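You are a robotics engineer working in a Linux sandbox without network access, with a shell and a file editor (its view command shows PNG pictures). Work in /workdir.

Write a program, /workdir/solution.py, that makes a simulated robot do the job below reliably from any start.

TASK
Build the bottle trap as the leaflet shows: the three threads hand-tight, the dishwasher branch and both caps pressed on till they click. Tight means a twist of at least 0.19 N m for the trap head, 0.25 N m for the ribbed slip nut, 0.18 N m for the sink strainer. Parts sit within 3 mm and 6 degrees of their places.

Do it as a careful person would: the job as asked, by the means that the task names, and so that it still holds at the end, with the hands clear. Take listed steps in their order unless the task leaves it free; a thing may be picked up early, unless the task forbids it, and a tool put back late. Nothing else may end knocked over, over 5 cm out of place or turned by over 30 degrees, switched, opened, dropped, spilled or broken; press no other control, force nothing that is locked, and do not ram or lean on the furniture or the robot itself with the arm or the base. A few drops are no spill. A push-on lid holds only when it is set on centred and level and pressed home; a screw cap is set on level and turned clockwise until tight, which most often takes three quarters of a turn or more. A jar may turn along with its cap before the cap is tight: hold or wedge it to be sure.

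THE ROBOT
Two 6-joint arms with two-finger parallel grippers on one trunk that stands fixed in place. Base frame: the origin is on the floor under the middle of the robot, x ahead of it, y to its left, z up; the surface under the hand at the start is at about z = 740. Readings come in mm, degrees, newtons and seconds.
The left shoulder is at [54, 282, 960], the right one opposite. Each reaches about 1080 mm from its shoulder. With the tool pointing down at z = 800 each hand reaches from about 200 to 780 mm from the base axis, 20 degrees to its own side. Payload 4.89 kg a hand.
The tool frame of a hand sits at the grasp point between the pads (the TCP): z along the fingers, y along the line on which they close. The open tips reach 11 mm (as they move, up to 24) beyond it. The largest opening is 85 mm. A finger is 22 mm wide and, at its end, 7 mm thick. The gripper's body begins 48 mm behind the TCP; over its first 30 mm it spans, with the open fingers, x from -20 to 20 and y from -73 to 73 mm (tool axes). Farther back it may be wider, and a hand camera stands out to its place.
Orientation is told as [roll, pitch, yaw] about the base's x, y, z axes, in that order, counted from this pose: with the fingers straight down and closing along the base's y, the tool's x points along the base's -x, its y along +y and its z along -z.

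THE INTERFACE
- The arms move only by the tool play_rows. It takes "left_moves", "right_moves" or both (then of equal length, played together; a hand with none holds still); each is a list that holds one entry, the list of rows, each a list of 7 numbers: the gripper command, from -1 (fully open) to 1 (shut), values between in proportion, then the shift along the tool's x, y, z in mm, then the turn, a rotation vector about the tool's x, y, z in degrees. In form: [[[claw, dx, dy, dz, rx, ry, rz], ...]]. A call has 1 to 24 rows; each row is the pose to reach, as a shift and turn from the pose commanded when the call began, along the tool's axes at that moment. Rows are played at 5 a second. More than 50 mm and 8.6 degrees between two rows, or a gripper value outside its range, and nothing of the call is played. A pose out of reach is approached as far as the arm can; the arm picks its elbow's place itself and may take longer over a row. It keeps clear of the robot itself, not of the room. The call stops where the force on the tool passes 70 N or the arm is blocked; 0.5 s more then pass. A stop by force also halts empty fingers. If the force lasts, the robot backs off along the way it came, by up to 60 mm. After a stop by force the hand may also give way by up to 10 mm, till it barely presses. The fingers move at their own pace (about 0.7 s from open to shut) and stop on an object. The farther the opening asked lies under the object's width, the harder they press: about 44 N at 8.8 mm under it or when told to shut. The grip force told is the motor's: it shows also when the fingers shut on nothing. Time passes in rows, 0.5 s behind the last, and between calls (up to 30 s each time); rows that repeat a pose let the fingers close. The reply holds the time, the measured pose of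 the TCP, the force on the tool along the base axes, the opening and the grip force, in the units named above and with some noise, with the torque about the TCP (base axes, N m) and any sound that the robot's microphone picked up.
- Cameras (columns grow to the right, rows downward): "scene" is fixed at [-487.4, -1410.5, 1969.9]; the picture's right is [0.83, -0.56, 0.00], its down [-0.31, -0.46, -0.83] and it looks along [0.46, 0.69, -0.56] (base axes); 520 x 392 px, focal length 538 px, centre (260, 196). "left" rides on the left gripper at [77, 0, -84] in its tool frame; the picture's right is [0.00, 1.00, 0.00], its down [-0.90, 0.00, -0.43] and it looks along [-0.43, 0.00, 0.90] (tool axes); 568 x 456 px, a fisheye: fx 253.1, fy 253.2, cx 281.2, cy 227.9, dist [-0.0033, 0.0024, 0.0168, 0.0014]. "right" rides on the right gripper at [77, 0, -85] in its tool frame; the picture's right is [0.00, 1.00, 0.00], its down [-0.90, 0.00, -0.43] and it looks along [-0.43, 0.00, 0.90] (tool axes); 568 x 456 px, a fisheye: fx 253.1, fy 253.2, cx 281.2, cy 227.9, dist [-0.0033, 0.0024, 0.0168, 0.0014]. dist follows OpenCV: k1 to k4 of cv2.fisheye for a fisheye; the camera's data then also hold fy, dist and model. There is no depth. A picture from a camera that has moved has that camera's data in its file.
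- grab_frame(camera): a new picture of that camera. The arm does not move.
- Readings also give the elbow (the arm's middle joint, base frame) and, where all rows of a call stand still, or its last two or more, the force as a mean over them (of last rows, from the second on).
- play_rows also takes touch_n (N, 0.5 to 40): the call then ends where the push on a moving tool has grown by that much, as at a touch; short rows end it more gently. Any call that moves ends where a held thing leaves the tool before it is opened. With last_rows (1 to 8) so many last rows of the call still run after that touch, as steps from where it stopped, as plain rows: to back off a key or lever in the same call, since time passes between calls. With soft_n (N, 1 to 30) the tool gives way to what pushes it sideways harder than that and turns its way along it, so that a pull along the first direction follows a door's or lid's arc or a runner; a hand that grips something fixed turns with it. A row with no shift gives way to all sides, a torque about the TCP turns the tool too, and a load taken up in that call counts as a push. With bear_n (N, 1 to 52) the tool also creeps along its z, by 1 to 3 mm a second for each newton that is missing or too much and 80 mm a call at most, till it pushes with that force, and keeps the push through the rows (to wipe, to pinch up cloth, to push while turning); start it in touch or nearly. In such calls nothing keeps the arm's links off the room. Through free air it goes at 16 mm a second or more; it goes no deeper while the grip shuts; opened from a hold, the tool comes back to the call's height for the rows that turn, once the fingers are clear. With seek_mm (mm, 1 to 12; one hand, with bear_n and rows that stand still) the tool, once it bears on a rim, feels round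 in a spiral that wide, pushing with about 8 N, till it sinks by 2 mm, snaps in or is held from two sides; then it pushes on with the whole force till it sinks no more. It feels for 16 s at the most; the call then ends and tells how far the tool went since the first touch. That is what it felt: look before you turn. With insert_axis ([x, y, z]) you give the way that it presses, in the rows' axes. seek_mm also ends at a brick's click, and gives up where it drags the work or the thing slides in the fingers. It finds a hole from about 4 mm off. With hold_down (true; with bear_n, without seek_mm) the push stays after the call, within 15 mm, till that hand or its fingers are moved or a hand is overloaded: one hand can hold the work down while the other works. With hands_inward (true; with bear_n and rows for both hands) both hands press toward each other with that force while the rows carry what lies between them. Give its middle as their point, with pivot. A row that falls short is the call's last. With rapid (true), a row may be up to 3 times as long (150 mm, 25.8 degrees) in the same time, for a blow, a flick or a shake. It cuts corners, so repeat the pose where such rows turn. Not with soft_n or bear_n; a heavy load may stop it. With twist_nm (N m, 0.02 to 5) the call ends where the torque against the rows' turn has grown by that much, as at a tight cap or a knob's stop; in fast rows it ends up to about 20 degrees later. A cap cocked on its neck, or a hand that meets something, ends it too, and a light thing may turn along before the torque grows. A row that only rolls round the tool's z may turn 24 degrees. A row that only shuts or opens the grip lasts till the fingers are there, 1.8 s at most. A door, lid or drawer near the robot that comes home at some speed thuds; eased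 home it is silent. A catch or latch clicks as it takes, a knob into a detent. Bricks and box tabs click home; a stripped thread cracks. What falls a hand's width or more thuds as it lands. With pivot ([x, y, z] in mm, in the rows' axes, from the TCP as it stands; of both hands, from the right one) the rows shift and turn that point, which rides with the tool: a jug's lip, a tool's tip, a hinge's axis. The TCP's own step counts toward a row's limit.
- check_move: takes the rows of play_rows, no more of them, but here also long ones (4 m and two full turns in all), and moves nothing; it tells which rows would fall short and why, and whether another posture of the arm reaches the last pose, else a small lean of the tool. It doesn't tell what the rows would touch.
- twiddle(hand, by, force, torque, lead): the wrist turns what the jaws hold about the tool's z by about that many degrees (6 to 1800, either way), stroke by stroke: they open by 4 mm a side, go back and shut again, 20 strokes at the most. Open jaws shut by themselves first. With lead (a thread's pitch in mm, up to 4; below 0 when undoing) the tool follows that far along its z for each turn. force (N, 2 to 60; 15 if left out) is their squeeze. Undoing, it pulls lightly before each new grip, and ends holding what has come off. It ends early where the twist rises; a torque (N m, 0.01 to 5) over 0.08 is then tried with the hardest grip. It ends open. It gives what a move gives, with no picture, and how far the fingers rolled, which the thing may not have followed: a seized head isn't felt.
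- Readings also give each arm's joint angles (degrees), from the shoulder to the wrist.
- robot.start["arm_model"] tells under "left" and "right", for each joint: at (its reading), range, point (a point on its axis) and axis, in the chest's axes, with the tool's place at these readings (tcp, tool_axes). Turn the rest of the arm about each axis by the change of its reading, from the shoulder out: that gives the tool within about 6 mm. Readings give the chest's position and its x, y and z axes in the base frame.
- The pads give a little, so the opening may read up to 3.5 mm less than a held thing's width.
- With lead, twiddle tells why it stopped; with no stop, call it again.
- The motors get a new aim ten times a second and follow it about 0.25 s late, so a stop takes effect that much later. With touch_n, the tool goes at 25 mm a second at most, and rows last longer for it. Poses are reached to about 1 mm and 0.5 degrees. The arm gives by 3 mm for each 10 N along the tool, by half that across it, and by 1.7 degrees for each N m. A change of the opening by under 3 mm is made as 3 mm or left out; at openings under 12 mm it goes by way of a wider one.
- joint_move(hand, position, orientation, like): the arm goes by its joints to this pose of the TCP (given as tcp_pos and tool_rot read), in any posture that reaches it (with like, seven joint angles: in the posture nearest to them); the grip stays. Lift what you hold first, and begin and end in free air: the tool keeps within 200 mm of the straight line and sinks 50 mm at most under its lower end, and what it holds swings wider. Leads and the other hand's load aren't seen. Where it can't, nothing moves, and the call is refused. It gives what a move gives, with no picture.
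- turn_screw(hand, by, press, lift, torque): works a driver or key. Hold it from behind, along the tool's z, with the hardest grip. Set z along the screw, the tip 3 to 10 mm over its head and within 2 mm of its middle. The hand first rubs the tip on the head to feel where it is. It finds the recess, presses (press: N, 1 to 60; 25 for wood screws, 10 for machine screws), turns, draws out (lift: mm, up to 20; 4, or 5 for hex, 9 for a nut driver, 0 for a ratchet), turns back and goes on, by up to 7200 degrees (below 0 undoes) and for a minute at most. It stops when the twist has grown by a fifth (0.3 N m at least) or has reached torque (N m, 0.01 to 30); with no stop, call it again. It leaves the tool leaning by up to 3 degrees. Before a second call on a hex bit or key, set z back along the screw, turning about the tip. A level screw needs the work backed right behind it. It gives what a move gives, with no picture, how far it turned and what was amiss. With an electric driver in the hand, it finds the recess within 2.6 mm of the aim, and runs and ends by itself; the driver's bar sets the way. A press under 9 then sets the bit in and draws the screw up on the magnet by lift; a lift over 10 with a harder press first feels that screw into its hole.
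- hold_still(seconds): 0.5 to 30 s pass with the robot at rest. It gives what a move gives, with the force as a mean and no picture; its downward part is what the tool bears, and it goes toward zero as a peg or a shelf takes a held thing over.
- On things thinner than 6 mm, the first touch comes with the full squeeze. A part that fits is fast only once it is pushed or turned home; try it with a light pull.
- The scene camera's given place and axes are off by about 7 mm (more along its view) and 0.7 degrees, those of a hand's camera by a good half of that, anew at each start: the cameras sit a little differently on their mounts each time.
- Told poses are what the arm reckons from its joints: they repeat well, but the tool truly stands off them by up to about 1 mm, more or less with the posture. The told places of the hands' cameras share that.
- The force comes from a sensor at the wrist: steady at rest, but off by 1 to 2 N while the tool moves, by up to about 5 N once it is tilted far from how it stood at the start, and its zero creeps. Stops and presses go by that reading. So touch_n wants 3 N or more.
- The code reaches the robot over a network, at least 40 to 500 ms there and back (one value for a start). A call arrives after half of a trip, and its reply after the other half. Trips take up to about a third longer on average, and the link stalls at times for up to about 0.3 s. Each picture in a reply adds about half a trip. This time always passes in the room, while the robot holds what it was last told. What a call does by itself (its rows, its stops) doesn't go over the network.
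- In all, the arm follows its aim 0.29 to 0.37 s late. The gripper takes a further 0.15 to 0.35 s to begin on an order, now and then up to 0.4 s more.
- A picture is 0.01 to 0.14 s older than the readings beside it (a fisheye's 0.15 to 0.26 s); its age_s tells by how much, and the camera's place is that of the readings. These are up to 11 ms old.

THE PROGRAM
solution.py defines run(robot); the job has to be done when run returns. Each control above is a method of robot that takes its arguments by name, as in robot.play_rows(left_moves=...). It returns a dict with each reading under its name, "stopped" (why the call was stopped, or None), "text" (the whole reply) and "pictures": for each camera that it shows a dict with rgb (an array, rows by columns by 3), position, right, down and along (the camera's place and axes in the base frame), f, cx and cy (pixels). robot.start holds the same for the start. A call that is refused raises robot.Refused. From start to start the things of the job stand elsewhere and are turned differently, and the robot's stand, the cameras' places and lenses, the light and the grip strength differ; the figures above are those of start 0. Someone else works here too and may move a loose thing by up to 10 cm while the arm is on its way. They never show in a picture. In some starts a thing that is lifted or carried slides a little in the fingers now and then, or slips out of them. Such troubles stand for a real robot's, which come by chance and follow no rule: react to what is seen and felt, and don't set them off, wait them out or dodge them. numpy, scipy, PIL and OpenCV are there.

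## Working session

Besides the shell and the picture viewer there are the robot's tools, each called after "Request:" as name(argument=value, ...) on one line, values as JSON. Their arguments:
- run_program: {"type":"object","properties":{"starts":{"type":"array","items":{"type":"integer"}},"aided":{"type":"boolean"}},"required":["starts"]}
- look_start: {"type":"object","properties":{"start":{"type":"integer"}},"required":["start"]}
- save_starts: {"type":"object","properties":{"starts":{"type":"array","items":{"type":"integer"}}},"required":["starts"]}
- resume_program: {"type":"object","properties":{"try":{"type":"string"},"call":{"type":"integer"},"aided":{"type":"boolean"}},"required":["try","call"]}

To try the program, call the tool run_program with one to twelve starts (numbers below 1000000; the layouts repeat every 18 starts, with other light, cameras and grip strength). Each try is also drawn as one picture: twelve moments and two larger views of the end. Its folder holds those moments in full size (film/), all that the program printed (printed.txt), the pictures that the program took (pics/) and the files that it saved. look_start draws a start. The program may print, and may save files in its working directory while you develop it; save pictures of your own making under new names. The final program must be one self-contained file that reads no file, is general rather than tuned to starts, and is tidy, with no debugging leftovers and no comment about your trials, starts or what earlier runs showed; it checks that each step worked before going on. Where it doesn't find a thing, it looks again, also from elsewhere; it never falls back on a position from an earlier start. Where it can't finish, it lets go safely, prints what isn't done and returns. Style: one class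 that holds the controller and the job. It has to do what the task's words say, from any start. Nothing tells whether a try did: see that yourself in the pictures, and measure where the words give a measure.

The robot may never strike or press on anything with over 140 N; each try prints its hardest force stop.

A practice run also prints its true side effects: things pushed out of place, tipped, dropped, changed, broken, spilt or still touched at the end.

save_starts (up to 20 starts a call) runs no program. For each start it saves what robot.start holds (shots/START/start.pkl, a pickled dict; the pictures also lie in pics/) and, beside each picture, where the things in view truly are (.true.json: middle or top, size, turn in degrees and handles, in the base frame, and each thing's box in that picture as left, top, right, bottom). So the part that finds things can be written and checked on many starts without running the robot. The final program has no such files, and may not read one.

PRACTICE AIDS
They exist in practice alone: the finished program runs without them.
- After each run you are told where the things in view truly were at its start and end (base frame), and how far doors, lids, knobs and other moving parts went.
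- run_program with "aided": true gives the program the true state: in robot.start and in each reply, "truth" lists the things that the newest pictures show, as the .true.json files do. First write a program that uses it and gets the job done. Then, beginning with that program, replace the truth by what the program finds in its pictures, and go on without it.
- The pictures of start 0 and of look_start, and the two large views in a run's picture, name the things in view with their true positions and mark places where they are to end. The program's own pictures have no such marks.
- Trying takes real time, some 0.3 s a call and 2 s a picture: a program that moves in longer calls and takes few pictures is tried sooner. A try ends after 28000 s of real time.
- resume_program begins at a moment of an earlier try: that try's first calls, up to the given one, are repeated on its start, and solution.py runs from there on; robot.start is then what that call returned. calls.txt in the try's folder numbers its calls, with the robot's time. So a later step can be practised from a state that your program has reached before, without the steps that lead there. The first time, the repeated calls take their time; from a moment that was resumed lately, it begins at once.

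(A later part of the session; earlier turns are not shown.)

```bash
cd /workdir; cat > /tmp/t.py <<'E'
import json,pickle,numpy as np
names={}
for s in range(18):
    T={}
    for c in ['scene','left','right']:
        for t in json.load(open(f'shots/{s}/pics/000_{c}.true.json'))['things']:
            T[t['name']]=t
    for n,t in T.items(): names.setdefault(n,[]).append((s,t))
    st=pickle.load(open(f'shots/{s}/start.pkl','rb'))
    print(s,st['left_tcp_pos'],st['left_tool_rot'],st['right_tcp_pos'],st['right_tool_rot'],st['chest position'],st['pictures']['left']['f'],st['pictures']['left']['rgb'].shape,st['pictures']['scene']['position'])
for n,l in names.items():
    print(n)
    for s,t in l:
        print('  ',s,t.get('centre'),t.get('size'),t.get('yaw'),t.get('tilt'),t.get('foot_top_z'),[k for k in t if k not in('name','centre','size','yaw','tilt','foot_top_z','box')])
E
python3 /tmp/t.py | cut -c1-170
```

```text
0 [565.6, 265.4, 1062.9] [0.0, 0.0, 0.0] [638.0, -258.0, 1022.2] [0.0, 0.0, -0.1] [-0.0, 0.1, 960.1] 253.1 (456, 568, 3) [ -487.4 -1410.5  1969.9]
1 [657.9, 209.0, 1047.0] [0.0, -0.1, 0.1] [692.7, -361.9, 1004.8] [-0.2, -0.2, 0.1] [0.0, 0.1, 960.3] 253.1 (456, 568, 3) [ -121.2 -1598.7  1772.9]
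2 [474.6, -10.3, 1098.1] [0.0, 0.1, 0.1] [636.8, -494.5, 1092.2] [0.0, 0.0, 0.0] [-0.1, 0.1, 960.1] 253.1 (456, 568, 3) [ -562.  -1799.   1726.4]
3 [558.2, 52.0, 1059.5] [0.0, 0.0, 0.0] [530.9, -331.0, 1025.6] [0.0, 0.0, 0.0] [0.0, -0.1, 960.1] 253.1 (456, 568, 3) [ -502.4 -1960.8  1293.6]
4 [553.1, 91.3, 1069.6] [0.0, 0.1, 0.0] [649.6, -463.3, 1053.7] [0.0, 0.0, 0.0] [0.1, 0.2, 960.0] 253.1 (456, 568, 3) [ -544.6 -1793.5  1714.3]
5 [547.4, 122.0, 1077.5] [0.0, 0.1, 0.1] [600.3, -458.9, 1031.4] [0.0, 0.0, 0.0] [-0.2, 0.1, 960.1] 253.1 (456, 568, 3) [ -334.7 -1510.   1995.6]
6 [538.6, 155.4, 1044.2] [0.0, -0.1, -0.1] [544.4, -272.8, 1031.8] [0.0, 0.1, 0.1] [-0.0, 0.1, 960.0] 253.1 (456, 568, 3) [ -280.7 -1686.9  1681.5]
7 [558.0, 53.0, 1065.2] [0.0, 0.0, 0.0] [526.4, -439.3, 1103.7] [0.0, 0.0, 0.0] [0.1, 0.2, 960.0] 253.1 (456, 568, 3) [ -768.3 -1660.3  1759.6]
8 [541.4, 147.9, 1069.7] [-0.1, 0.0, 0.0] [596.8, -385.7, 1042.1] [-0.1, 0.0, 0.0] [0.0, -0.0, 959.9] 253.1 (456, 568, 3) [ -574.6 -1445.   1993. ]
9 [545.4, 129.0, 1055.6] [0.1, 0.0, 0.0] [580.0, -410.2, 1094.1] [0.0, 0.0, 0.0] [0.1, -0.2, 959.9] 253.1 (456, 568, 3) [  -99.6 -1823.1  1620.2]
10 [542.1, 142.2, 1100.8] [-0.1, 0.0, 0.1] [560.7, -312.6, 1039.7] [0.0, 0.0, 0.0] [-0.0, -0.0, 960.1] 253.1 (456, 568, 3) [ -861.7 -1499.2  1787.6]
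11 [557.1, 63.3, 1055.7] [0.0, 0.0, 0.1] [611.5, -525.0, 1033.3] [0.0, 0.0, 0.0] [-0.1, 0.1, 960.0] 253.1 (456, 568, 3) [ -104.9 -1794.2  1577.9]
12 [554.5, 282.1, 1053.4] [0.0, 0.0, 0.0] [507.6, -237.2, 1069.9] [0.0, 0.1, 0.0] [-0.0, -0.2, 960.0] 253.1 (456, 568, 3) [ -127.9 -1906.5  1296.4]
13 [559.0, 44.7, 1083.2] [0.1, 0.0, 0.0] [566.4, -442.9, 1063.8] [0.0, 0.0, 0.0] [0.0, 0.1, 959.9] 253.1 (456, 568, 3) [ -940.  -1553.7  1863.1]
14 [548.9, 116.3, 1047.9] [0.0, 0.0, 0.1] [660.8, -395.8, 1076.1] [0.0, 0.0, 0.0] [-0.0, -0.0, 959.9] 253.1 (456, 568, 3) [ -140.7 -1606.1  1860.2]
15 [670.0, 184.0, 1019.2] [0.0, 0.0, 0.1] [539.2, -356.6, 1012.0] [0.0, 0.0, 0.0] [-0.0, 0.1, 959.9] 253.1 (456, 568, 3) [ -352.6 -1691.2  1669.6]
16 [593.0, 297.9, 1009.2] [0.0, 0.0, 0.0] [613.2, -213.5, 1076.8] [0.0, 0.0, 0.0] [0.1, -0.1, 959.9] 253.1 (456, 568, 3) [ -542.5 -1692.8  1634.2]
17 [564.7, 315.8, 1087.6] [0.0, 0.0, 0.0] [620.8, -170.5, 1024.7] [0.0, 0.1, 0.1] [0.1, 0.1, 960.0] 253.1 (456, 568, 3) [ -731.1 -1536.5  1662.8]
catch cup
   0 [507.0, 309.0, 785.0] [42.0, 42.0, 66.0] 24.0 0 [752.0, 818.0] []
   1 [600.0, 238.0, 785.0] [42.0, 42.0, 66.0] 97.0 0 [752.0, 818.0] []
   2 [473.0, -3.0, 785.0] [42.0, 42.0, 66.0] 76.0 0 [752.0, 818.0] []
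   3 [582.0, 112.0, 785.0] [42.0, 42.0, 66.0] 119.0 0 [752.0, 818.0] []
   4 [499.0, 63.0, 785.0] [42.0, 42.0, 66.0] 131.0 0 [752.0, 818.0] []
   5 [527.0, 114.0, 785.0] [42.0, 42.0, 66.0] 162.0 0 [752.0, 818.0] []
   6 [637.0, 175.0, 785.0] [42.0, 42.0, 66.0] -95.0 0 [752.0, 818.0] []
   7 [589.0, 54.0, 785.0] [42.0, 42.0, 66.0] -16.0 0 [752.0, 818.0] []
   8 [448.0, 160.0, 785.0] [42.0, 42.0, 66.0] 123.0 0 [752.0, 818.0] []
   9 [697.0, 123.0, 785.0] [42.0, 42.0, 66.0] 176.0 0 [752.0, 818.0] []
   10 [586.0, 157.0, 785.0] [42.0, 42.0, 66.0] -75.0 0 [752.0, 818.0] []
   11 [512.0, 156.0, 785.0] [42.0, 42.0, 66.0] 28.0 0 [752.0, 818.0] []
   12 [536.0, 170.0, 785.0] [42.0, 42.0, 66.0] 125.0 0 [752.0, 818.0] []
   13 [576.0, 73.0, 785.0] [42.0, 42.0, 66.0] 65.0 0 [752.0, 818.0] []
   14 [699.0, 122.0, 785.0] [42.0, 42.0, 66.0] 156.0 0 [752.0, 818.0] []
   15 [404.0, 102.0, 785.0] [42.0, 42.0, 66.0] -177.0 0 [752.0, 818.0] []
   16 [449.0, 253.0, 785.0] [42.0, 42.0, 66.0] -169.0 0 [752.0, 818.0] []
   17 [568.0, 183.0, 785.0] [42.0, 42.0, 66.0] 66.0 0 [752.0, 818.0] []
bowl seal
   0 [445.0, 400.0, 763.0] [50.0, 50.0, 6.0] -90.0 0 [760.0, 766.0] []
   1 [495.0, 350.0, 763.0] [50.0, 50.0, 6.0] -90.0 0 [760.0, 766.0] []
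   2 [495.0, 200.0, 763.0] [50.0, 50.0, 6.0] -90.0 0 [760.0, 766.0] []
   3 [495.0, 250.0, 763.0] [50.0, 50.0, 6.0] -90.0 0 [760.0, 766.0] []
   4 [445.0, 200.0, 763.0] [50.0, 50.0, 6.0] -90.0 0 [760.0, 766.0] []
   5 [445.0, 250.0, 763.0] [50.0, 50.0, 6.0] -90.0 0 [760.0, 766.0] []
   6 [545.0, 300.0, 763.0] [50.0, 50.0, 6.0] -90.0 0 [760.0, 766.0] []
   7 [545.0, 200.0, 763.0] [50.0, 50.0, 6.0] -90.0 0 [760.0, 766.0] []
   8 [495.0, 300.0, 763.0] [50.0, 50.0, 6.0] -90.0 0 [760.0, 766.0] []
   9 [645.0, 250.0, 763.0] [50.0, 50.0, 6.0] -90.0 0 [760.0, 766.0] []
   10 [595.0, 300.0, 763.0] [50.0, 50.0, 6.0] -90.0 0 [760.0, 766.0] []
   11 [545.0, 250.0, 763.0] [50.0, 50.0, 6.0] -90.0 0 [760.0, 766.0] []
   12 [545.0, 350.0, 763.0] [50.0, 50.0, 6.0] -90.0 0 [760.0, 766.0] []
   13 [545.0, 200.0, 763.0] [50.0, 50.0, 6.0] -90.0 0 [760.0, 766.0] []
   14 [495.0, 250.0, 763.0] [50.0, 50.0, 6.0] -90.0 0 [760.0, 766.0] []
   15 [445.0, 300.0, 763.0] [50.0, 50.0, 6.0] -90.0 0 [760.0, 766.0] []
   16 [495.0, 350.0, 763.0] [50.0, 50.0, 6.0] -90.0 0 [760.0, 766.0] []
   17 [595.0, 400.0, 763.0] [50.0, 50.0, 6.0] -90.0 0 [760.0, 766.0] []
vent float
   0 [685.0, 401.0, 764.0] [15.0, 15.0, 24.0] 49.0 0 [752.0, 776.0] []
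   1 [726.0, 357.0, 764.0] [15.0, 15.0, 24.0] 72.0 0 [752.0, 776.0] []
   2 [745.0, 182.0, 764.0] [15.0, 15.0, 24.0] -13.0 0 [752.0, 776.0] []
   3 [702.0, 303.0, 764.0] [15.0, 15.0, 24.0] -7.0 0 [752.0, 776.0] []
   4 [673.0, 188.0, 764.0] [15.0, 15.0, 24.0] -96.0 0 [752.0, 776.0] []
   5 [642.0, 200.0, 764.0] [15.0, 15.0, 24.0] 118.0 0 [752.0, 776.0] []
   6 [752.0, 251.0, 764.0] [15.0, 15.0, 24.0] -75.0 0 [752.0, 776.0] []
   7 [756.0, 185.0, 764.0] [15.0, 15.0, 24.0] 21.0 0 [752.0, 776.0] []
   8 [693.0, 243.0, 764.0] [15.0, 15.0, 24.0] -6.0 0 [752.0, 776.0] []
   9 [881.0, 235.0, 764.0] [15.0, 15.0, 24.0] -167.0 0 [752.0, 776.0] []
   10 [792.0, 326.0, 764.0] [15.0, 15.0, 24.0] -70.0 0 [752.0, 776.0] []
   11 [768.0, 189.0, 764.0] [15.0, 15.0, 24.0] 172.0 0 [752.0, 776.0] []
   12 [797.0, 396.0, 764.0] [15.0, 15.0, 24.0] -19.0 0 [752.0, 776.0] []
   13 [765.0, 163.0, 764.0] [15.0, 15.0, 24.0] 36.0 0 [752.0, 776.0] []
   14 [552.0, 164.0, 764.0] [15.0, 15.0, 24.0] 35.0 0 [752.0, 776.0] []
   15 [534.0, 211.0, 764.0] [15.0, 15.0, 24.0] 99.0 0 [752.0, 776.0] []
   16 [698.0, 283.0, 764.0] [15.0, 15.0, 24.0] 35.0 0 [752.0, 776.0] []
   17 [823.0, 386.0, 764.0] [15.0, 15.0, 24.0] 60.0 0 [752.0, 776.0] []
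dip tube
   0 [540.0, -320.0, 756.0] [32.0, 32.0, 165.0] -180.0 90 [737.0, 775.0] []
   1 [688.0, -285.0, 822.0] [32.0, 32.0, 165.0] -58.0 0 [740.0, 905.0] []
   2 [611.0, -423.0, 822.0] [32.0, 32.0, 165.0] -129.0 0 [740.0, 905.0] []
   3 [502.0, -374.0, 822.0] [32.0, 32.0, 165.0] 42.0 0 [740.0, 905.0] []
   4 [548.0, -429.0, 822.0] [32.0, 32.0, 165.0] -139.0 0 [740.0, 905.0] []
   5 [558.0, -373.0, 822.0] [32.0, 32.0, 165.0] -107.0 0 [740.0, 905.0] []
   6 [701.0, -323.0, 822.0] [32.0, 32.0, 165.0] 152.0 0 [740.0, 905.0] []
   7 [637.0, -447.0, 822.0] [32.0, 32.0, 165.0] 134.0 0 [740.0, 905.0] []
   8 [488.0, -336.0, 822.0] [32.0, 32.0, 165.0] -49.0 0 [740.0, 905.0] []
   9 [813.0, -454.0, 756.0] [32.0, 32.0, 165.0] -179.0 90 [733.0, 778.0] []
   10 [619.0, -297.0, 834.0] [32.0, 32.0, 165.0] -25.0 0 [752.0, 917.0] []
   11 [601.0, -370.0, 822.0] [32.0, 32.0, 165.0] 114.0 0 [740.0, 905.0] []
   12 [737.0, -277.0, 822.0] [32.0, 32.0, 165.0] 18.0 0 [740.0, 905.0] []
   13 [564.0, -350.0, 834.0] [32.0, 32.0, 165.0] -42.0 0 [752.0, 917.0] []
   14 [606.0, -375.0, 822.0] [32.0, 32.0, 165.0] 21.0 0 [740.0, 905.0] []
   15 [616.0, -349.0, 822.0] [32.0, 32.0, 165.0] 70.0 0 [740.0, 905.0] []
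   16 [490.0, -277.0, 822.0] [32.0, 32.0, 165.0] 129.0 0 [740.0, 905.0] []
   17 [768.0, -189.0, 834.0] [32.0, 32.0, 165.0] 31.0 0 [752.0, 917.0] []
slip washer
   0 [435.0, 10.0, 764.0] [41.0, 41.0, 8.0] -90.0 0 [760.0, 768.0] []
   1 [485.0, -40.0, 764.0] [41.0, 41.0, 8.0] -90.0 0 [760.0, 768.0] []
   2 [485.0, -190.0, 764.0] [41.0, 41.0, 8.0] -90.0 0 [760.0, 768.0] []
   3 [485.0, -140.0, 764.0] [41.0, 41.0, 8.0] -90.0 0 [760.0, 768.0] []
   4 [435.0, -190.0, 764.0] [41.0, 41.0, 8.0] -90.0 0 [760.0, 768.0] []
   5 [435.0, -140.0, 764.0] [41.0, 41.0, 8.0] -90.0 0 [760.0, 768.0] []
   6 [535.0, -90.0, 764.0] [41.0, 41.0, 8.0] -90.0 0 [760.0, 768.0] []
   7 [535.0, -190.0, 764.0] [41.0, 41.0, 8.0] -90.0 0 [760.0, 768.0] []
   8 [485.0, -90.0, 764.0] [41.0, 41.0, 8.0] -90.0 0 [760.0, 768.0] []
   9 [635.0, -140.0, 764.0] [41.0, 41.0, 8.0] -90.0 0 [760.0, 768.0] []
   10 [585.0, -90.0, 764.0] [41.0, 41.0, 8.0] -90.0 0 [760.0, 768.0] []
   11 [535.0, -140.0, 764.0] [41.0, 41.0, 8.0] -90.0 0 [760.0, 768.0] []
   12 [535.0, -40.0, 764.0] [41.0, 41.0, 8.0] -90.0 0 [760.0, 768.0] []
   13 [535.0, -190.0, 764.0] [41.0, 41.0, 8.0] -90.0 0 [760.0, 768.0] []
   14 [485.0, -140.0, 764.0] [41.0, 41.0, 8.0] -90.0 0 [760.0, 768.0] []
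   15 [435.0, -90.0, 764.0] [41.0, 41.0, 8.0] -90.0 0 [760.0, 768.0] []
   16 [485.0, -40.0, 764.0] [41.0, 41.0, 8.0] -90.0 0 [760.0, 768.0] []
   17 [585.0, 10.0, 764.0] [41.0, 41.0, 8.0] -90.0 0 [760.0, 768.0] []
strainer gasket
   0 [535.0, -150.0, 763.0] [48.0, 48.0, 7.0] -90.0 0 [760.0, 767.0] []
   1 [585.0, -200.0, 763.0] [48.0, 48.0, 7.0] -90.0 0 [760.0, 767.0] []
   2 [585.0, -350.0, 763.0] [48.0, 48.0, 7.0] -90.0 0 [760.0, 767.0] []
   3 [585.0, -300.0, 763.0] [48.0, 48.0, 7.0] -90.0 0 [760.0, 767.0] []
   4 [535.0, -350.0, 763.0] [48.0, 48.0, 7.0] -90.0 0 [760.0, 767.0] []
   5 [535.0, -300.0, 763.0] [48.0, 48.0, 7.0] -90.0 0 [760.0, 767.0] []
   6 [635.0, -250.0, 763.0] [48.0, 48.0, 7.0] -90.0 0 [760.0, 767.0] []
   7 [635.0, -350.0, 763.0] [48.0, 48.0, 7.0] -90.0 0 [760.0, 767.0] []
   8 [585.0, -250.0, 763.0] [48.0, 48.0, 7.0] -90.0 0 [760.0, 767.0] []
   9 [735.0, -300.0, 763.0] [48.0, 48.0, 7.0] -90.0 0 [760.0, 767.0] []
   10 [685.0, -250.0, 763.0] [48.0, 48.0, 7.0] -90.0 0 [760.0, 767.0] []
   11 [635.0, -300.0, 763.0] [48.0, 48.0, 7.0] -90.0 0 [760.0, 767.0] []
   12 [635.0, -200.0, 763.0] [48.0, 48.0, 7.0] -90.0 0 [760.0, 767.0] []
   13 [635.0, -350.0, 763.0] [48.0, 48.0, 7.0] -90.0 0 [760.0, 767.0] []
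   14 [585.0, -300.0, 763.0] [48.0, 48.0, 7.0] -90.0 0 [760.0, 767.0] []
   15 [535.0, -250.0, 763.0] [48.0, 48.0, 7.0] -90.0 0 [760.0, 767.0] []
   16 [585.0, -200.0, 763.0] [48.0, 48.0, 7.0] -90.0 0 [760.0, 767.0] []
   17 [685.0, -150.0, 763.0] [48.0, 48.0, 7.0] -90.0 0 [760.0, 767.0] []
strainer insert
   0 [606.0, -58.0, 770.0] [41.0, 41.0, 37.0] 10.0 0 [752.0, 789.0] []
   1 [701.0, -124.0, 770.0] [41.0, 41.0, 37.0] -115.0 0 [752.0, 789.0] []
   2 [674.0, -288.0, 770.0] [41.0, 41.0, 37.0] -164.0 0 [752.0, 789.0] []
   3 [648.0, -243.0, 770.0] [41.0, 41.0, 37.0] -82.0 0 [752.0, 789.0] []
   4 [610.0, -274.0, 770.0] [41.0, 41.0, 37.0] -15.0 0 [752.0, 789.0] []
   5 [424.0, -209.0, 770.0] [41.0, 41.0, 37.0] 66.0 0 [752.0, 789.0] []
   6 [678.0, -160.0, 770.0] [41.0, 41.0, 37.0] -11.0 0 [752.0, 789.0] []
   7 [735.0, -270.0, 770.0] [41.0, 41.0, 37.0] -90.0 0 [752.0, 789.0] []
   8 [685.0, -170.0, 770.0] [41.0, 41.0, 37.0] -90.0 0 [752.0, 789.0] []
   9 [821.0, -212.0, 770.0] [41.0, 41.0, 37.0] 47.0 0 [752.0, 789.0] []
   10 [796.0, -171.0, 770.0] [41.0, 41.0, 37.0] 44.0 0 [752.0, 789.0] []
   11 [735.0, -220.0, 770.0] [41.0, 41.0, 37.0] -90.0 0 [752.0, 789.0] []
   12 [735.0, -120.0, 770.0] [41.0, 41.0, 37.0] -90.0 0 [752.0, 789.0] []
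   13 [735.0, -270.0, 770.0] [41.0, 41.0, 37.0] -90.0 0 [752.0, 789.0] []
   14 [685.0, -220.0, 770.0] [41.0, 41.0, 37.0] -90.0 0 [752.0, 789.0] []
   15 [635.0, -170.0, 770.0] [41.0, 41.0, 37.0] -90.0 0 [752.0, 789.0] []
   16 [685.0, -120.0, 770.0] [41.0, 41.0, 37.0] -90.0 0 [752.0, 789.0] []
   17 [565.0, 96.0, 770.0] [41.0, 41.0, 37.0] -117.0 0 [752.0, 789.0] []
trap head
   0 [536.0, 435.0, 775.0] [121.0, 58.0, 74.0] 105.0 96 [734.0, 815.0] []
   1 [625.0, 398.0, 775.0] [121.0, 58.0, 74.0] 93.0 95 [734.0, 815.0] []
   2 [644.0, 231.0, 775.0] [121.0, 58.0, 74.0] 80.0 96 [734.0, 815.0] []
   3 [640.0, 192.0, 775.0] [121.0, 58.0, 74.0] -170.0 96 [734.0, 815.0] []
   4 [613.0, 125.0, 775.0] [121.0, 58.0, 74.0] 82.0 96 [734.0, 815.0] []
   5 [449.0, 354.0, 772.0] [121.0, 58.0, 74.0] -152.0 113 [728.0, 815.0] []
   6 [625.0, 412.0, 771.0] [121.0, 58.0, 74.0] 95.0 96 [723.0, 818.0] []
   7 [645.0, 198.0, 789.0] [121.0, 58.0, 74.0] -90.0 0 [752.0, 826.0] []
   8 [605.0, 248.0, 775.0] [121.0, 58.0, 74.0] 138.0 96 [734.0, 815.0] []
   9 [795.0, 167.0, 775.0] [121.0, 58.0, 74.0] -13.0 96 [734.0, 815.0] []
   10 [714.0, 242.0, 775.0] [121.0, 58.0, 74.0] 174.0 96 [734.0, 815.0] []
   11 [666.0, 176.0, 775.0] [121.0, 58.0, 74.0] -65.0 96 [734.0, 815.0] []
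   12 [639.0, 296.0, 775.0] [121.0, 58.0, 74.0] -4.0 96 [734.0, 815.0] []
   13 [645.0, 198.0, 789.0] [121.0, 58.0, 74.0] -90.0 0 [752.0, 826.0] []
   14 [595.0, 248.0, 789.0] [121.0, 58.0, 74.0] -90.0 0 [752.0, 826.0] []
   15 [475.0, 414.0, 771.0] [121.0, 58.0, 74.0] 71.0 96 [723.0, 818.0] []
   16 [581.0, 360.0, 775.0] [121.0, 58.0, 74.0] 88.0 96 [734.0, 815.0] []
   17 [759.0, 424.0, 775.0] [121.0, 58.0, 74.0] -96.0 96 [734.0, 815.0] []
vent cap
   0 [631.0, 344.0, 765.0] [31.0, 31.0, 26.0] -127.0 0 [752.0, 778.0] []
   1 [561.0, 330.0, 765.0] [31.0, 31.0, 26.0] 179.0 0 [752.0, 778.0] []
   2 [523.0, 278.0, 765.0] [31.0, 31.0, 26.0] 49.0 0 [752.0, 778.0] []
   3 [578.0, 346.0, 765.0] [31.0, 31.0, 26.0] 59.0 0 [752.0, 778.0] []
   4 [457.0, 292.0, 765.0] [31.0, 31.0, 26.0] 150.0 0 [752.0, 778.0] []
   5 [626.0, 376.0, 755.0] [31.0, 31.0, 26.0] -11.0 89 [733.0, 777.0] []
   6 [736.0, 343.0, 765.0] [31.0, 31.0, 26.0] -96.0 0 [752.0, 778.0] []
   7 [659.0, 357.0, 753.0] [31.0, 31.0, 26.0] 106.0 180 [740.0, 766.0] []
   8 [513.0, 373.0, 765.0] [31.0, 31.0, 26.0] 101.0 0 [752.0, 778.0] []
   9 [817.0, 328.0, 765.0] [31.0, 31.0, 26.0] -85.0 0 [752.0, 778.0] []
   10 [693.0, 392.0, 765.0] [31.0, 31.0, 26.0] -66.0 0 [752.0, 778.0] []
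   11 [651.0, 380.0, 755.0] [31.0, 31.0, 26.0] 0.0 90 [737.0, 773.0] []
   12 [560.0, 416.0, 765.0] [31.0, 31.0, 26.0] -128.0 0 [752.0, 778.0] []
   13 [708.0, 215.0, 765.0] [31.0, 31.0, 26.0] -180.0 0 [752.0, 778.0] []
   14 [526.0, 337.0, 765.0] [31.0, 31.0, 26.0] -159.0 0 [752.0, 778.0] []
   15 [551.0, 375.0, 765.0] [31.0, 31.0, 26.0] 162.0 0 [752.0, 778.0] []
   16 [656.0, 424.0, 765.0] [31.0, 31.0, 26.0] 12.0 0 [752.0, 778.0] []
   17 [717.0, 517.0, 758.0] [31.0, 31.0, 26.0] -12.0 27 [738.0, 779.0] []
ribbed slip nut
   0 [417.0, -65.0, 763.0] [49.0, 49.0, 22.0] -35.0 0 [752.0, 774.0] []
   1 [457.0, -114.0, 763.0] [49.0, 49.0, 22.0] 58.0 0 [752.0, 774.0] []
   2 [449.0, -280.0, 763.0] [49.0, 49.0, 22.0] -34.0 0 [752.0, 774.0] []
   3 [458.0, -239.0, 763.0] [49.0, 49.0, 22.0] 27.0 0 [752.0, 774.0] []
   4 [421.0, -31.0, 763.0] [49.0, 49.0, 22.0] -16.0 0 [752.0, 774.0] []
   5 [420.0, 18.0, 763.0] [49.0, 49.0, 22.0] 75.0 0 [752.0, 774.0] []
   6 [600.0, -179.0, 763.0] [49.0, 49.0, 22.0] -52.0 0 [752.0, 774.0] []
   7 [567.0, -275.0, 763.0] [49.0, 49.0, 22.0] -90.0 0 [752.0, 774.0] []
   8 [460.0, -180.0, 763.0] [49.0, 49.0, 22.0] -135.0 0 [752.0, 774.0] []
   9 [627.0, -244.0, 763.0] [49.0, 49.0, 22.0] -112.0 0 [752.0, 774.0] []
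   10 [617.0, -182.0, 763.0] [49.0, 49.0, 22.0] 109.0 0 [752.0, 774.0] []
   11 [544.0, -240.0, 763.0] [49.0, 49.0, 22.0] -126.0 0 [752.0, 774.0] []
   12 [527.0, 63.0, 763.0] [49.0, 49.0, 22.0] -92.0 0 [752.0, 774.0] []
   13 [532.0, -125.0, 763.0] [49.0, 49.0, 22.0] -16.0 0 [752.0, 774.0] []
   14 [477.0, -234.0, 763.0] [49.0, 49.0, 22.0] 79.0 0 [752.0, 774.0] []
   15 [435.0, -170.0, 763.0] [49.0, 49.0, 22.0] -90.0 0 [752.0, 774.0] []
   16 [453.0, 33.0, 763.0] [49.0, 49.0, 22.0] -142.0 0 [752.0, 774.0] []
   17 [601.0, -72.0, 763.0] [49.0, 49.0, 22.0] 4.0 0 [752.0, 774.0] []
dishwasher branch
   0 [531.0, -16.0, 779.0] [88.0, 48.0, 54.0] 75.0 0 [752.0, 806.0] []
   1 [497.0, 70.0, 779.0] [88.0, 48.0, 54.0] -134.0 0 [752.0, 806.0] []
   2 [589.0, -196.0, 779.0] [88.0, 48.0, 54.0] 31.0 0 [752.0, 806.0] []
   3 [568.0, -136.0, 779.0] [88.0, 48.0, 54.0] -106.0 0 [752.0, 806.0] []
   4 [535.0, -240.0, 779.0] [88.0, 48.0, 54.0] -90.0 0 [752.0, 806.0] []
   5 [535.0, -190.0, 779.0] [88.0, 48.0, 54.0] -90.0 0 [752.0, 806.0] []
   6 [572.0, 66.0, 779.0] [88.0, 48.0, 54.0] -78.0 0 [752.0, 806.0] []
   7 [635.0, -240.0, 779.0] [88.0, 48.0, 54.0] -90.0 0 [752.0, 806.0] []
   8 [549.0, -102.0, 779.0] [88.0, 48.0, 54.0] -90.0 0 [752.0, 806.0] []
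   9 [735.0, -190.0, 779.0] [88.0, 48.0, 54.0] -90.0 0 [752.0, 806.0] []
   10 [600.0, 55.0, 779.0] [88.0, 48.0, 54.0] -77.0 0 [752.0, 806.0] []
   11 [635.0, -190.0, 779.0] [88.0, 48.0, 54.0] -90.0 0 [752.0, 806.0] []
   12 [628.0, -65.0, 779.0] [88.0, 48.0, 54.0] 11.0 0 [752.0, 806.0] []
   13 [627.0, -202.0, 779.0] [88.0, 48.0, 54.0] 17.0 0 [752.0, 806.0] []
   14 [498.0, -49.0, 779.0] [88.0, 48.0, 54.0] -63.0 0 [752.0, 806.0] []
   15 [535.0, -140.0, 779.0] [88.0, 48.0, 54.0] -90.0 0 [752.0, 806.0] []
   16 [578.0, -37.0, 779.0] [88.0, 48.0, 54.0] -87.0 0 [752.0, 806.0] []
   17 [685.0, -39.0, 779.0] [88.0, 48.0, 54.0] -90.0 0 [752.0, 806.0] []
spigot cap
   0 [429.0, -216.0, 750.0] [25.0, 25.0, 20.0] -71.0 0 [740.0, 760.0] []
   1 [639.0, -239.0, 762.0] [25.0, 25.0, 20.0] -104.0 0 [752.0, 772.0] []
   2 [447.0, -428.0, 752.0] [25.0, 25.0, 20.0] -179.0 90 [738.0, 767.0] []
   3 [586.0, -371.0, 750.0] [25.0, 25.0, 20.0] -156.0 0 [740.0, 760.0] []
   4 [392.0, -377.0, 762.0] [25.0, 25.0, 20.0] -148.0 0 [752.0, 772.0] []
   5 [460.0, -400.0, 750.0] [25.0, 25.0, 20.0] -96.0 180 [740.0, 760.0] []
   6 [537.0, -286.0, 762.0] [25.0, 25.0, 20.0] -148.0 0 [752.0, 772.0] []
   7 [546.0, -425.0, 752.0] [25.0, 25.0, 20.0] -174.0 90 [738.0, 767.0] []
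   8 [557.0, -328.0, 752.0] [25.0, 25.0, 20.0] -173.0 90 [738.0, 767.0] []
   9 [656.0, -343.0, 762.0] [25.0, 25.0, 20.0] 114.0 0 [752.0, 772.0] []
   10 [781.0, -332.0, 750.0] [25.0, 25.0, 20.0] 148.0 0 [740.0, 760.0] []
   11 [496.0, -373.0, 750.0] [25.0, 25.0, 20.0] -62.0 0 [740.0, 760.0] []
   12 [608.0, -278.0, 750.0] [25.0, 25.0, 20.0] 134.0 0 [740.0, 760.0] []
   13 [565.0, -420.0, 750.0] [25.0, 25.0, 20.0] 75.0 0 [740.0, 760.0] []
   14 [676.0, -377.0, 750.0] [25.0, 25.0, 20.0] 52.0 0 [740.0, 760.0] []
   15 [491.0, -332.0, 750.0] [25.0, 25.0, 20.0] -150.0 0 [740.0, 760.0] []
   16 [605.0, -293.0, 750.0] [25.0, 25.0, 20.0] -38.0 0 [740.0, 760.0] []
   17 [536.0, -183.0, 762.0] [25.0, 25.0, 20.0] -155.0 0 [752.0, 772.0] []
sink strainer
   0 [635.0, 10.0, 772.0] [58.0, 58.0, 40.0] -90.0 0 [752.0, 792.0] []
   1 [617.0, -15.0, 772.0] [58.0, 58.0, 40.0] -87.0 0 [752.0, 792.0] []
   2 [685.0, -190.0, 772.0] [58.0, 58.0, 40.0] -90.0 0 [752.0, 792.0] []
   3 [685.0, -140.0, 772.0] [58.0, 58.0, 40.0] -90.0 0 [752.0, 792.0] []
   4 [635.0, -190.0, 772.0] [58.0, 58.0, 40.0] -90.0 0 [752.0, 792.0] []
   5 [635.0, -140.0, 772.0] [58.0, 58.0, 40.0] -90.0 0 [752.0, 792.0] []
   6 [703.0, -76.0, 772.0] [58.0, 58.0, 40.0] 4.0 0 [752.0, 792.0] []
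   7 [731.0, -180.0, 772.0] [58.0, 58.0, 40.0] -147.0 0 [752.0, 792.0] []
   8 [525.0, 0.0, 772.0] [58.0, 58.0, 40.0] 140.0 0 [752.0, 792.0] []
   9 [835.0, -140.0, 772.0] [58.0, 58.0, 40.0] -90.0 0 [752.0, 792.0] []
   10 [785.0, -90.0, 772.0] [58.0, 58.0, 40.0] -90.0 0 [752.0, 792.0] []
   11 [735.0, -140.0, 772.0] [58.0, 58.0, 40.0] -90.0 0 [752.0, 792.0] []
   12 [735.0, -40.0, 772.0] [58.0, 58.0, 40.0] -90.0 0 [752.0, 792.0] []
   13 [735.0, -190.0, 772.0] [58.0, 58.0, 40.0] -90.0 0 [752.0, 792.0] []
   14 [683.0, -121.0, 772.0] [58.0, 58.0, 40.0] 95.0 0 [752.0, 792.0] []
   15 [464.0, -4.0, 772.0] [58.0, 58.0, 40.0] 147.0 0 [752.0, 792.0] []
   16 [516.0, 157.0, 772.0] [58.0, 58.0, 40.0] 134.0 0 [752.0, 792.0] []
   17 [780.0, 25.0, 772.0] [58.0, 58.0, 40.0] -116.0 0 [752.0, 792.0] []
yellow dish towel
   0 [770.0, -341.0, 769.0] None None None None ['corners', 'top_z', 'own_corners', 'lies_open']
   1 [820.0, -391.0, 769.0] None None None None ['corners', 'top_z', 'own_corners', 'lies_open']
   2 [820.0, -541.0, 769.0] None None None None ['corners', 'top_z', 'own_corners', 'lies_open']
   4 [770.0, -541.0, 769.0] None None None None ['corners', 'top_z', 'own_corners', 'lies_open']
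   5 [770.0, -491.0, 769.0] None None None None ['corners', 'top_z', 'own_corners', 'lies_open']
   8 [820.0, -441.0, 769.0] None None None None ['corners', 'top_z', 'own_corners', 'lies_open']
   11 [870.0, -491.0, 769.0] None None None None ['corners', 'top_z', 'own_corners', 'lies_open']
   14 [820.0, -491.0, 769.0] None None None None ['corners', 'top_z', 'own_corners', 'lies_open']
   17 [920.0, -341.0, 769.0] None None None None ['corners', 'top_z', 'own_corners', 'lies_open']
trap bowl stand
   0 [585.0, 150.0, 791.0] [140.0, 110.0, 78.0] -90.0 0 [752.0, 830.0] []
   1 [635.0, 100.0, 791.0] [140.0, 110.0, 78.0] -90.0 0 [752.0, 830.0] []
   2 [635.0, -50.0, 791.0] [140.0, 110.0, 78.0] -90.0 0 [752.0, 830.0] []
   3 [635.0, 0.0, 791.0] [140.0, 110.0, 78.0] -90.0 0 [752.0, 830.0] []
   4 [585.0, -50.0, 791.0] [140.0, 110.0, 78.0] -90.0 0 [752.0, 830.0] []
   5 [585.0, 0.0, 791.0] [140.0, 110.0, 78.0] -90.0 0 [752.0, 830.0] []
   6 [685.0, 50.0, 791.0] [140.0, 110.0, 78.0] -90.0 0 [752.0, 830.0] []
   7 [685.0, -50.0, 791.0] [140.0, 110.0, 78.0] -90.0 0 [752.0, 830.0] []
   8 [635.0, 50.0, 791.0] [140.0, 110.0, 78.0] -90.0 0 [752.0, 830.0] []
   9 [785.0, 0.0, 791.0] [140.0, 110.0, 78.0] -90.0 0 [752.0, 830.0] []
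   10 [735.0, 50.0, 791.0] [140.0, 110.0, 78.0] -90.0 0 [752.0, 830.0] []
   11 [685.0, 0.0, 791.0] [140.0, 110.0, 78.0] -90.0 0 [752.0, 830.0] []
   12 [685.0, 100.0, 791.0] [140.0, 110.0, 78.0] -90.0 0 [752.0, 830.0] []
   13 [685.0, -50.0, 791.0] [140.0, 110.0, 78.0] -90.0 0 [752.0, 830.0] []
   14 [635.0, 0.0, 791.0] [140.0, 110.0, 78.0] -90.0 0 [752.0, 830.0] []
   15 [585.0, 50.0, 791.0] [140.0, 110.0, 78.0] -90.0 0 [752.0, 830.0] []
   16 [635.0, 100.0, 791.0] [140.0, 110.0, 78.0] -90.0 0 [752.0, 830.0] []
   17 [735.0, 150.0, 791.0] [140.0, 110.0, 78.0] -90.0 0 [752.0, 830.0] []
leaflet
   0 [789.0, 150.0, 885.0] [420.0, 193.0, 265.0] -90.0 0 [752.0, 1017.0] []
   1 [839.0, 100.0, 885.0] [420.0, 193.0, 265.0] -90.0 0 [752.0, 1017.0] []
   3 [839.0, 0.0, 885.0] [420.0, 193.0, 265.0] -90.0 0 [752.0, 1017.0] []
   4 [789.0, -50.0, 885.0] [420.0, 193.0, 265.0] -90.0 0 [752.0, 1017.0] []
   5 [789.0, 0.0, 885.0] [420.0, 193.0, 265.0] -90.0 0 [752.0, 1017.0] []
   6 [889.0, 50.0, 885.0] [420.0, 193.0, 265.0] -90.0 0 [752.0, 1017.0] []
   7 [889.0, -50.0, 885.0] [420.0, 193.0, 265.0] -90.0 0 [752.0, 1017.0] []
   12 [889.0, 100.0, 885.0] [420.0, 193.0, 265.0] -90.0 0 [752.0, 1017.0] []
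   13 [889.0, -50.0, 885.0] [420.0, 193.0, 265.0] -90.0 0 [752.0, 1017.0] []
   15 [789.0, 50.0, 885.0] [420.0, 193.0, 265.0] -90.0 0 [752.0, 1017.0] []
   16 [839.0, 100.0, 885.0] [420.0, 193.0, 265.0] -90.0 0 [752.0, 1017.0] []
trap parts board
   2 [690.0, -50.0, 761.0] [700.0, 510.0, 42.0] -90.0 0 [740.0, 782.0] []
   3 [690.0, 0.0, 761.0] [700.0, 510.0, 42.0] -90.0 0 [740.0, 782.0] []
   6 [740.0, 50.0, 761.0] [700.0, 510.0, 42.0] -90.0 0 [740.0, 782.0] []
   7 [740.0, -50.0, 761.0] [700.0, 510.0, 42.0] -90.0 0 [740.0, 782.0] []
   8 [690.0, 50.0, 761.0] [700.0, 510.0, 42.0] -90.0 0 [740.0, 782.0] []
   9 [840.0, 0.0, 761.0] [700.0, 510.0, 42.0] -90.0 0 [740.0, 782.0] []
   10 [790.0, 50.0, 761.0] [700.0, 510.0, 42.0] -90.0 0 [740.0, 782.0] []
   11 [740.0, 0.0, 761.0] [700.0, 510.0, 42.0] -90.0 0 [740.0, 782.0] []
   12 [740.0, 100.0, 761.0] [700.0, 510.0, 42.0] -90.0 0 [740.0, 782.0] []
   13 [740.0, -50.0, 761.0] [700.0, 510.0, 42.0] -90.0 0 [740.0, 782.0] []
   14 [690.0, 0.0, 761.0] [700.0, 510.0, 42.0] -90.0 0 [740.0, 782.0] []
   15 [640.0, 50.0, 761.0] [700.0, 510.0, 42.0] -90.0 0 [740.0, 782.0] []
   16 [690.0, 100.0, 761.0] [700.0, 510.0, 42.0] -90.0 0 [740.0, 782.0] []
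   17 [790.0, 150.0, 761.0] [700.0, 510.0, 42.0] -90.0 0 [740.0, 782.0] []
```

```bash
cd /workdir; python3 -c "
import cv2,numpy as np
for c in ['left','right','scene']:
  for k in range(2):
    ims=[cv2.imread(f'shots/{s}/pics/000_{c}.png') for s in range(9*k,9*k+9)]
    ims=[cv2.resize(i,(568,456)) for i in ims]
    cv2.imwrite(f'/tmp/m_{c}{k}.png',np.vstack([np.hstack(ims[3*r:3*r+3]) for r in range(3)]))
"
```

```text
(no output)
```

View /tmp/m_left0.png

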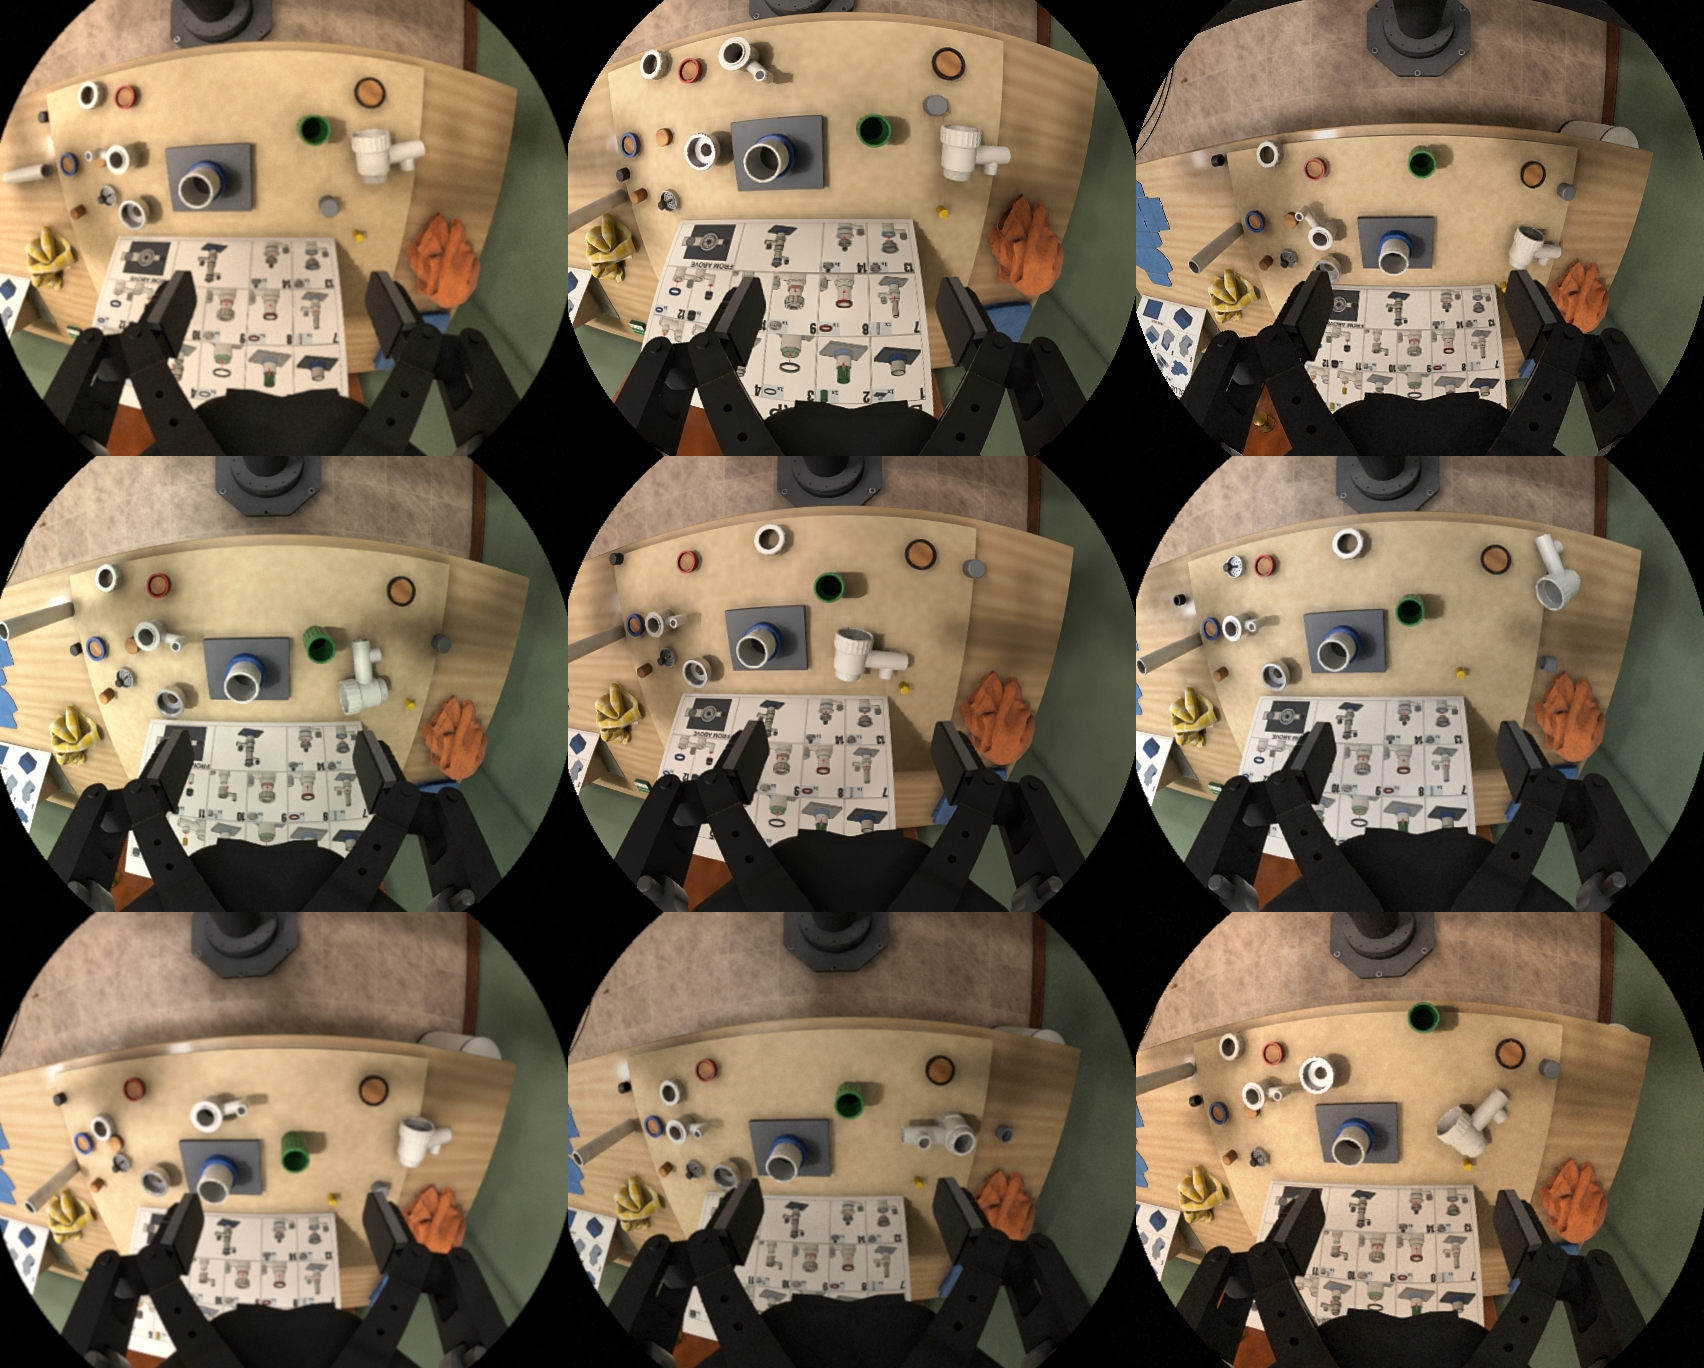

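```bash
cd /workdir; cat > solution.py <<'E'
import numpy as np, os, sys, pickle, cv2
from scipy.spatial.transform import Rotation as Rot
R0=np.diag([-1.,1,-1])
def rpy(a): return Rot.from_euler('xyz',a,degrees=True).as_matrix()@R0
class C:
    def __init__(s,robot):
        s.r=robot; s.last=robot.start; s.g={'left':-1,'right':-1}
    def pose(s,h): return np.array(s.last[h+'_tcp_pos']),rpy(s.last[h+'_tool_rot'])
    def move(s,h,p,R):
        while True:
            p0,Ra=s.pose(h)
            d=Ra.T@(np.array(p)-p0); w=Rot.from_matrix(Ra.T@R).as_rotvec(degrees=True)
            n=int(max(1,np.ceil(np.linalg.norm(d)/40),np.ceil(np.linalg.norm(w)/8)))
            rows=[[s.g[h],*(d*i/n),*(w*i/n)] for i in range(1,min(n,23)+1)]
            rows.append(rows[-1])
            s.last=s.r.play_rows(**{h+'_moves':[[list(map(float,r)) for r in rows]]})
            print(s.last['text']); print(s.last.keys(), s.last['pictures'].keys())
            if n<=23: break
def run(robot):
    print(os.getcwd(), os.path.exists('/workdir/shots'), sys.version)
    c=C(robot)
    n=np.array([-0.81,0,0.59]); up=np.array([0.59,0,0.81]); ctr=np.array([789,150,885.])
    R=rpy([0,-28,0])
    cam=np.array([77,0,-84.])
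    for u,y,dist in [(0,0,260),(75,140,150),(75,0,150),(75,-140,150),(0,-140,150),(0,0,150),(0,140,150),(-60,140,150),(-60,0,150),(-60,-140,150)]:
        pc=ctr+n*dist+up*(u-10)+np.array([0,y,0])
        c.move('left',pc-R@cam,R)
        o=robot.grab_frame(camera='left')
        print(o['text'])
E
```

```text
(no output)
```

Request:
run_program(starts=[0])

```text
start 0: the program ran to its end; ended at 19 s after 20 calls; force stops 0; side effects: none; picture: runs/002_start0/film.png
truly, at the start (base frame, mm): catch cup middle [507.0, 309.0, 785.0], turned 24.0 degrees; bowl seal middle [445.0, 400.0, 763.0], turned -90.0 degrees; vent float middle [685.0, 401.0, 764.0], turned 49.0 degrees; dip tube middle [540.0, -320.0, 756.0], turned -180.0 degrees; slip washer middle [435.0, 10.0, 764.0], turned -90.0 degrees; strainer gasket middle [535.0, -150.0, 763.0], turned -90.0 degrees; strainer insert middle [606.0, -58.0, 770.0], turned 10.0 degrees; trap head middle [536.0, 435.0, 775.0], turned 105.0 degrees; vent cap middle [631.0, 344.0, 765.0], turned -127.0 degrees; ribbed slip nut middle [417.0, -65.0, 763.0], turned -35.0 degrees; dishwasher branch middle [531.0, -16.0, 779.0], turned 75.0 degrees; spigot cap middle [429.0, -216.0, 750.0], turned -71.0 degrees; sink strainer middle [635.0, 10.0, 772.0], turned -90.0 degrees; yellow dish towel middle [770.0, -341.0, 769.0], its own corners [[883.0, -395.0, 746.0], [785.0, -349.0, 741.0], [691.0, -293.0, 741.0], [800.0, -280.0, 741.0]], 16% lying open; trap bowl stand middle [585.0, 150.0, 791.0], turned -90.0 degrees; leaflet middle [789.0, 150.0, 885.0], turned -90.0 degrees
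truly, at the end (base frame, mm): catch cup middle [507.0, 309.0, 785.0], turned 24.0 degrees; vent float middle [685.0, 401.0, 764.0], turned 49.0 degrees; dip tube middle [540.0, -320.0, 756.0], turned -180.0 degrees; slip washer middle [435.0, 10.0, 764.0], turned -90.0 degrees; strainer gasket middle [535.0, -150.0, 763.0], turned -90.0 degrees; strainer insert middle [606.0, -58.0, 770.0], turned 10.0 degrees; trap head middle [536.0, 435.0, 775.0], turned 105.0 degrees; vent cap middle [631.0, 344.0, 765.0], turned -127.0 degrees; ribbed slip nut middle [417.0, -65.0, 763.0], turned -35.0 degrees; dishwasher branch middle [531.0, -16.0, 779.0], turned 75.0 degrees; spigot cap middle [429.0, -216.0, 750.0], turned -71.0 degrees; sink strainer middle [635.0, 10.0, 772.0], turned -90.0 degrees; leaflet middle [796.0, 150.0, 885.0], turned -91.0 degrees; trap parts board middle [640.0, 150.0, 761.0], turned -90.0 degrees; trap bowl stand middle [585.0, 150.0, 791.0], turned -90.0 degrees; yellow dish towel middle [770.0, -341.0, 769.0], its own corners [[883.0, -395.0, 746.0], [785.0, -349.0, 741.0], [691.0, -293.0, 741.0], [800.0, -280.0, 741.0]], 16% lying open
ints allow a turn about the tool's z of", 'chest position', 'chest axes', 'pictures']) dict_keys([])
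taken
time_s: 16.4
left_tcp_pos: [733.8, 149.4, 878.8]
left_tool_rot: [0.0, -27.9, -0.2]
left_ft_force: [-0.1, 0.4, 0.7]
left_moment: [-0.09, 0.03, -0.02]
left_finger_gap: 85.3
left_finger_force: 0.1
left_joint angles: [13.3, 33.3, 0.0, 100.0, 160.5, 96.1, 11.7]
left_elbow: [285.0, 360.1, 1314.9]
right_tcp_pos: [637.9, -258.2, 1022.2]
right_tool_rot: [0.0, 0.0, -0.1]
right_ft_force: [-0.2, 0.9, -0.7]
right_moment: [-0.14, -0.04, 0.01]
right_finger_gap: 85.3
right_finger_force: 0.1
right_joint angles: [2.7, 14.7, 0.0, 91.1, 105.8, 90.0, 2.8]
right_elbow: [167.0, -408.0, 1370.9]
left joints allow a turn about the tool's z of: [180.0, -160.0]
chest position: [-0.0, 0.1, 960.1]
chest axes: [[1.0, -0.0001, 0.0], [0.0001, 1.0, -0.0001], [0.0, 0.0001, 1.0]]
dict_keys(['stopped', 'text', 'time_s', 'left_tcp_pos', 'left_tool_rot', 'left_ft_force', 'left_moment', 'left_finger_gap', 'left_finger_force', 'left_joint angles', 'left_elbow', 'right_tcp_pos', 'right_tool_rot', 'right_ft_force', 'right_moment', 'right_finger_gap', 'right_finger_force', 'right_joint angles', 'right_elbow', "left joints allow a turn about the tool's z of", 'chest position', 'chest axes', 'pictures']) dict_keys([])
taken
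time_s: 18.3
left_tcp_pos: [734.7, 10.0, 879.8]
left_tool_rot: [0.0, -27.9, 0.4]
left_ft_force: [0.1, 0.3, 0.2]
left_moment: [-0.05, 0.01, -0.01]
left_finger_gap: 85.3
left_finger_force: 0.1
left_joint angles: [25.1, 40.6, 0.0, 85.8, 151.9, 101.6, 22.8]
left_elbow: [308.0, 296.1, 1282.9]
right_tcp_pos: [637.8, -258.1, 1022.2]
right_tool_rot: [0.0, 0.0, -0.1]
right_ft_force: [-1.1, 0.6, -1.4]
right_moment: [-0.08, -0.16, 0.01]
right_finger_gap: 85.3
right_finger_force: 0.2
right_joint angles: [2.7, 14.7, 0.0, 91.1, 105.8, 90.0, 2.9]
right_elbow: [167.0, -408.0, 1370.9]
left joints allow a turn about the tool's z of: [190.0, -150.0]
chest position: [-0.0, 0.1, 960.1]
chest axes: [[1.0, -0.0001, 0.0], [0.0001, 1.0, -0.0001], [0.0, 0.0001, 1.0]]
dict_keys(['stopped', 'text', 'time_s', 'left_tcp_pos', 'left_tool_rot', 'left_ft_force', 'left_moment', 'left_finger_gap', 'left_finger_force', 'left_joint angles', 'left_elbow', 'right_tcp_pos', 'right_tool_rot', 'right_ft_force', 'right_moment', 'right_finger_gap', 'right_finger_force', 'right_joint angles', 'right_elbow', "left joints allow a turn about the tool's z of", 'chest position', 'chest axes', 'pictures']) dict_keys([])
taken
```

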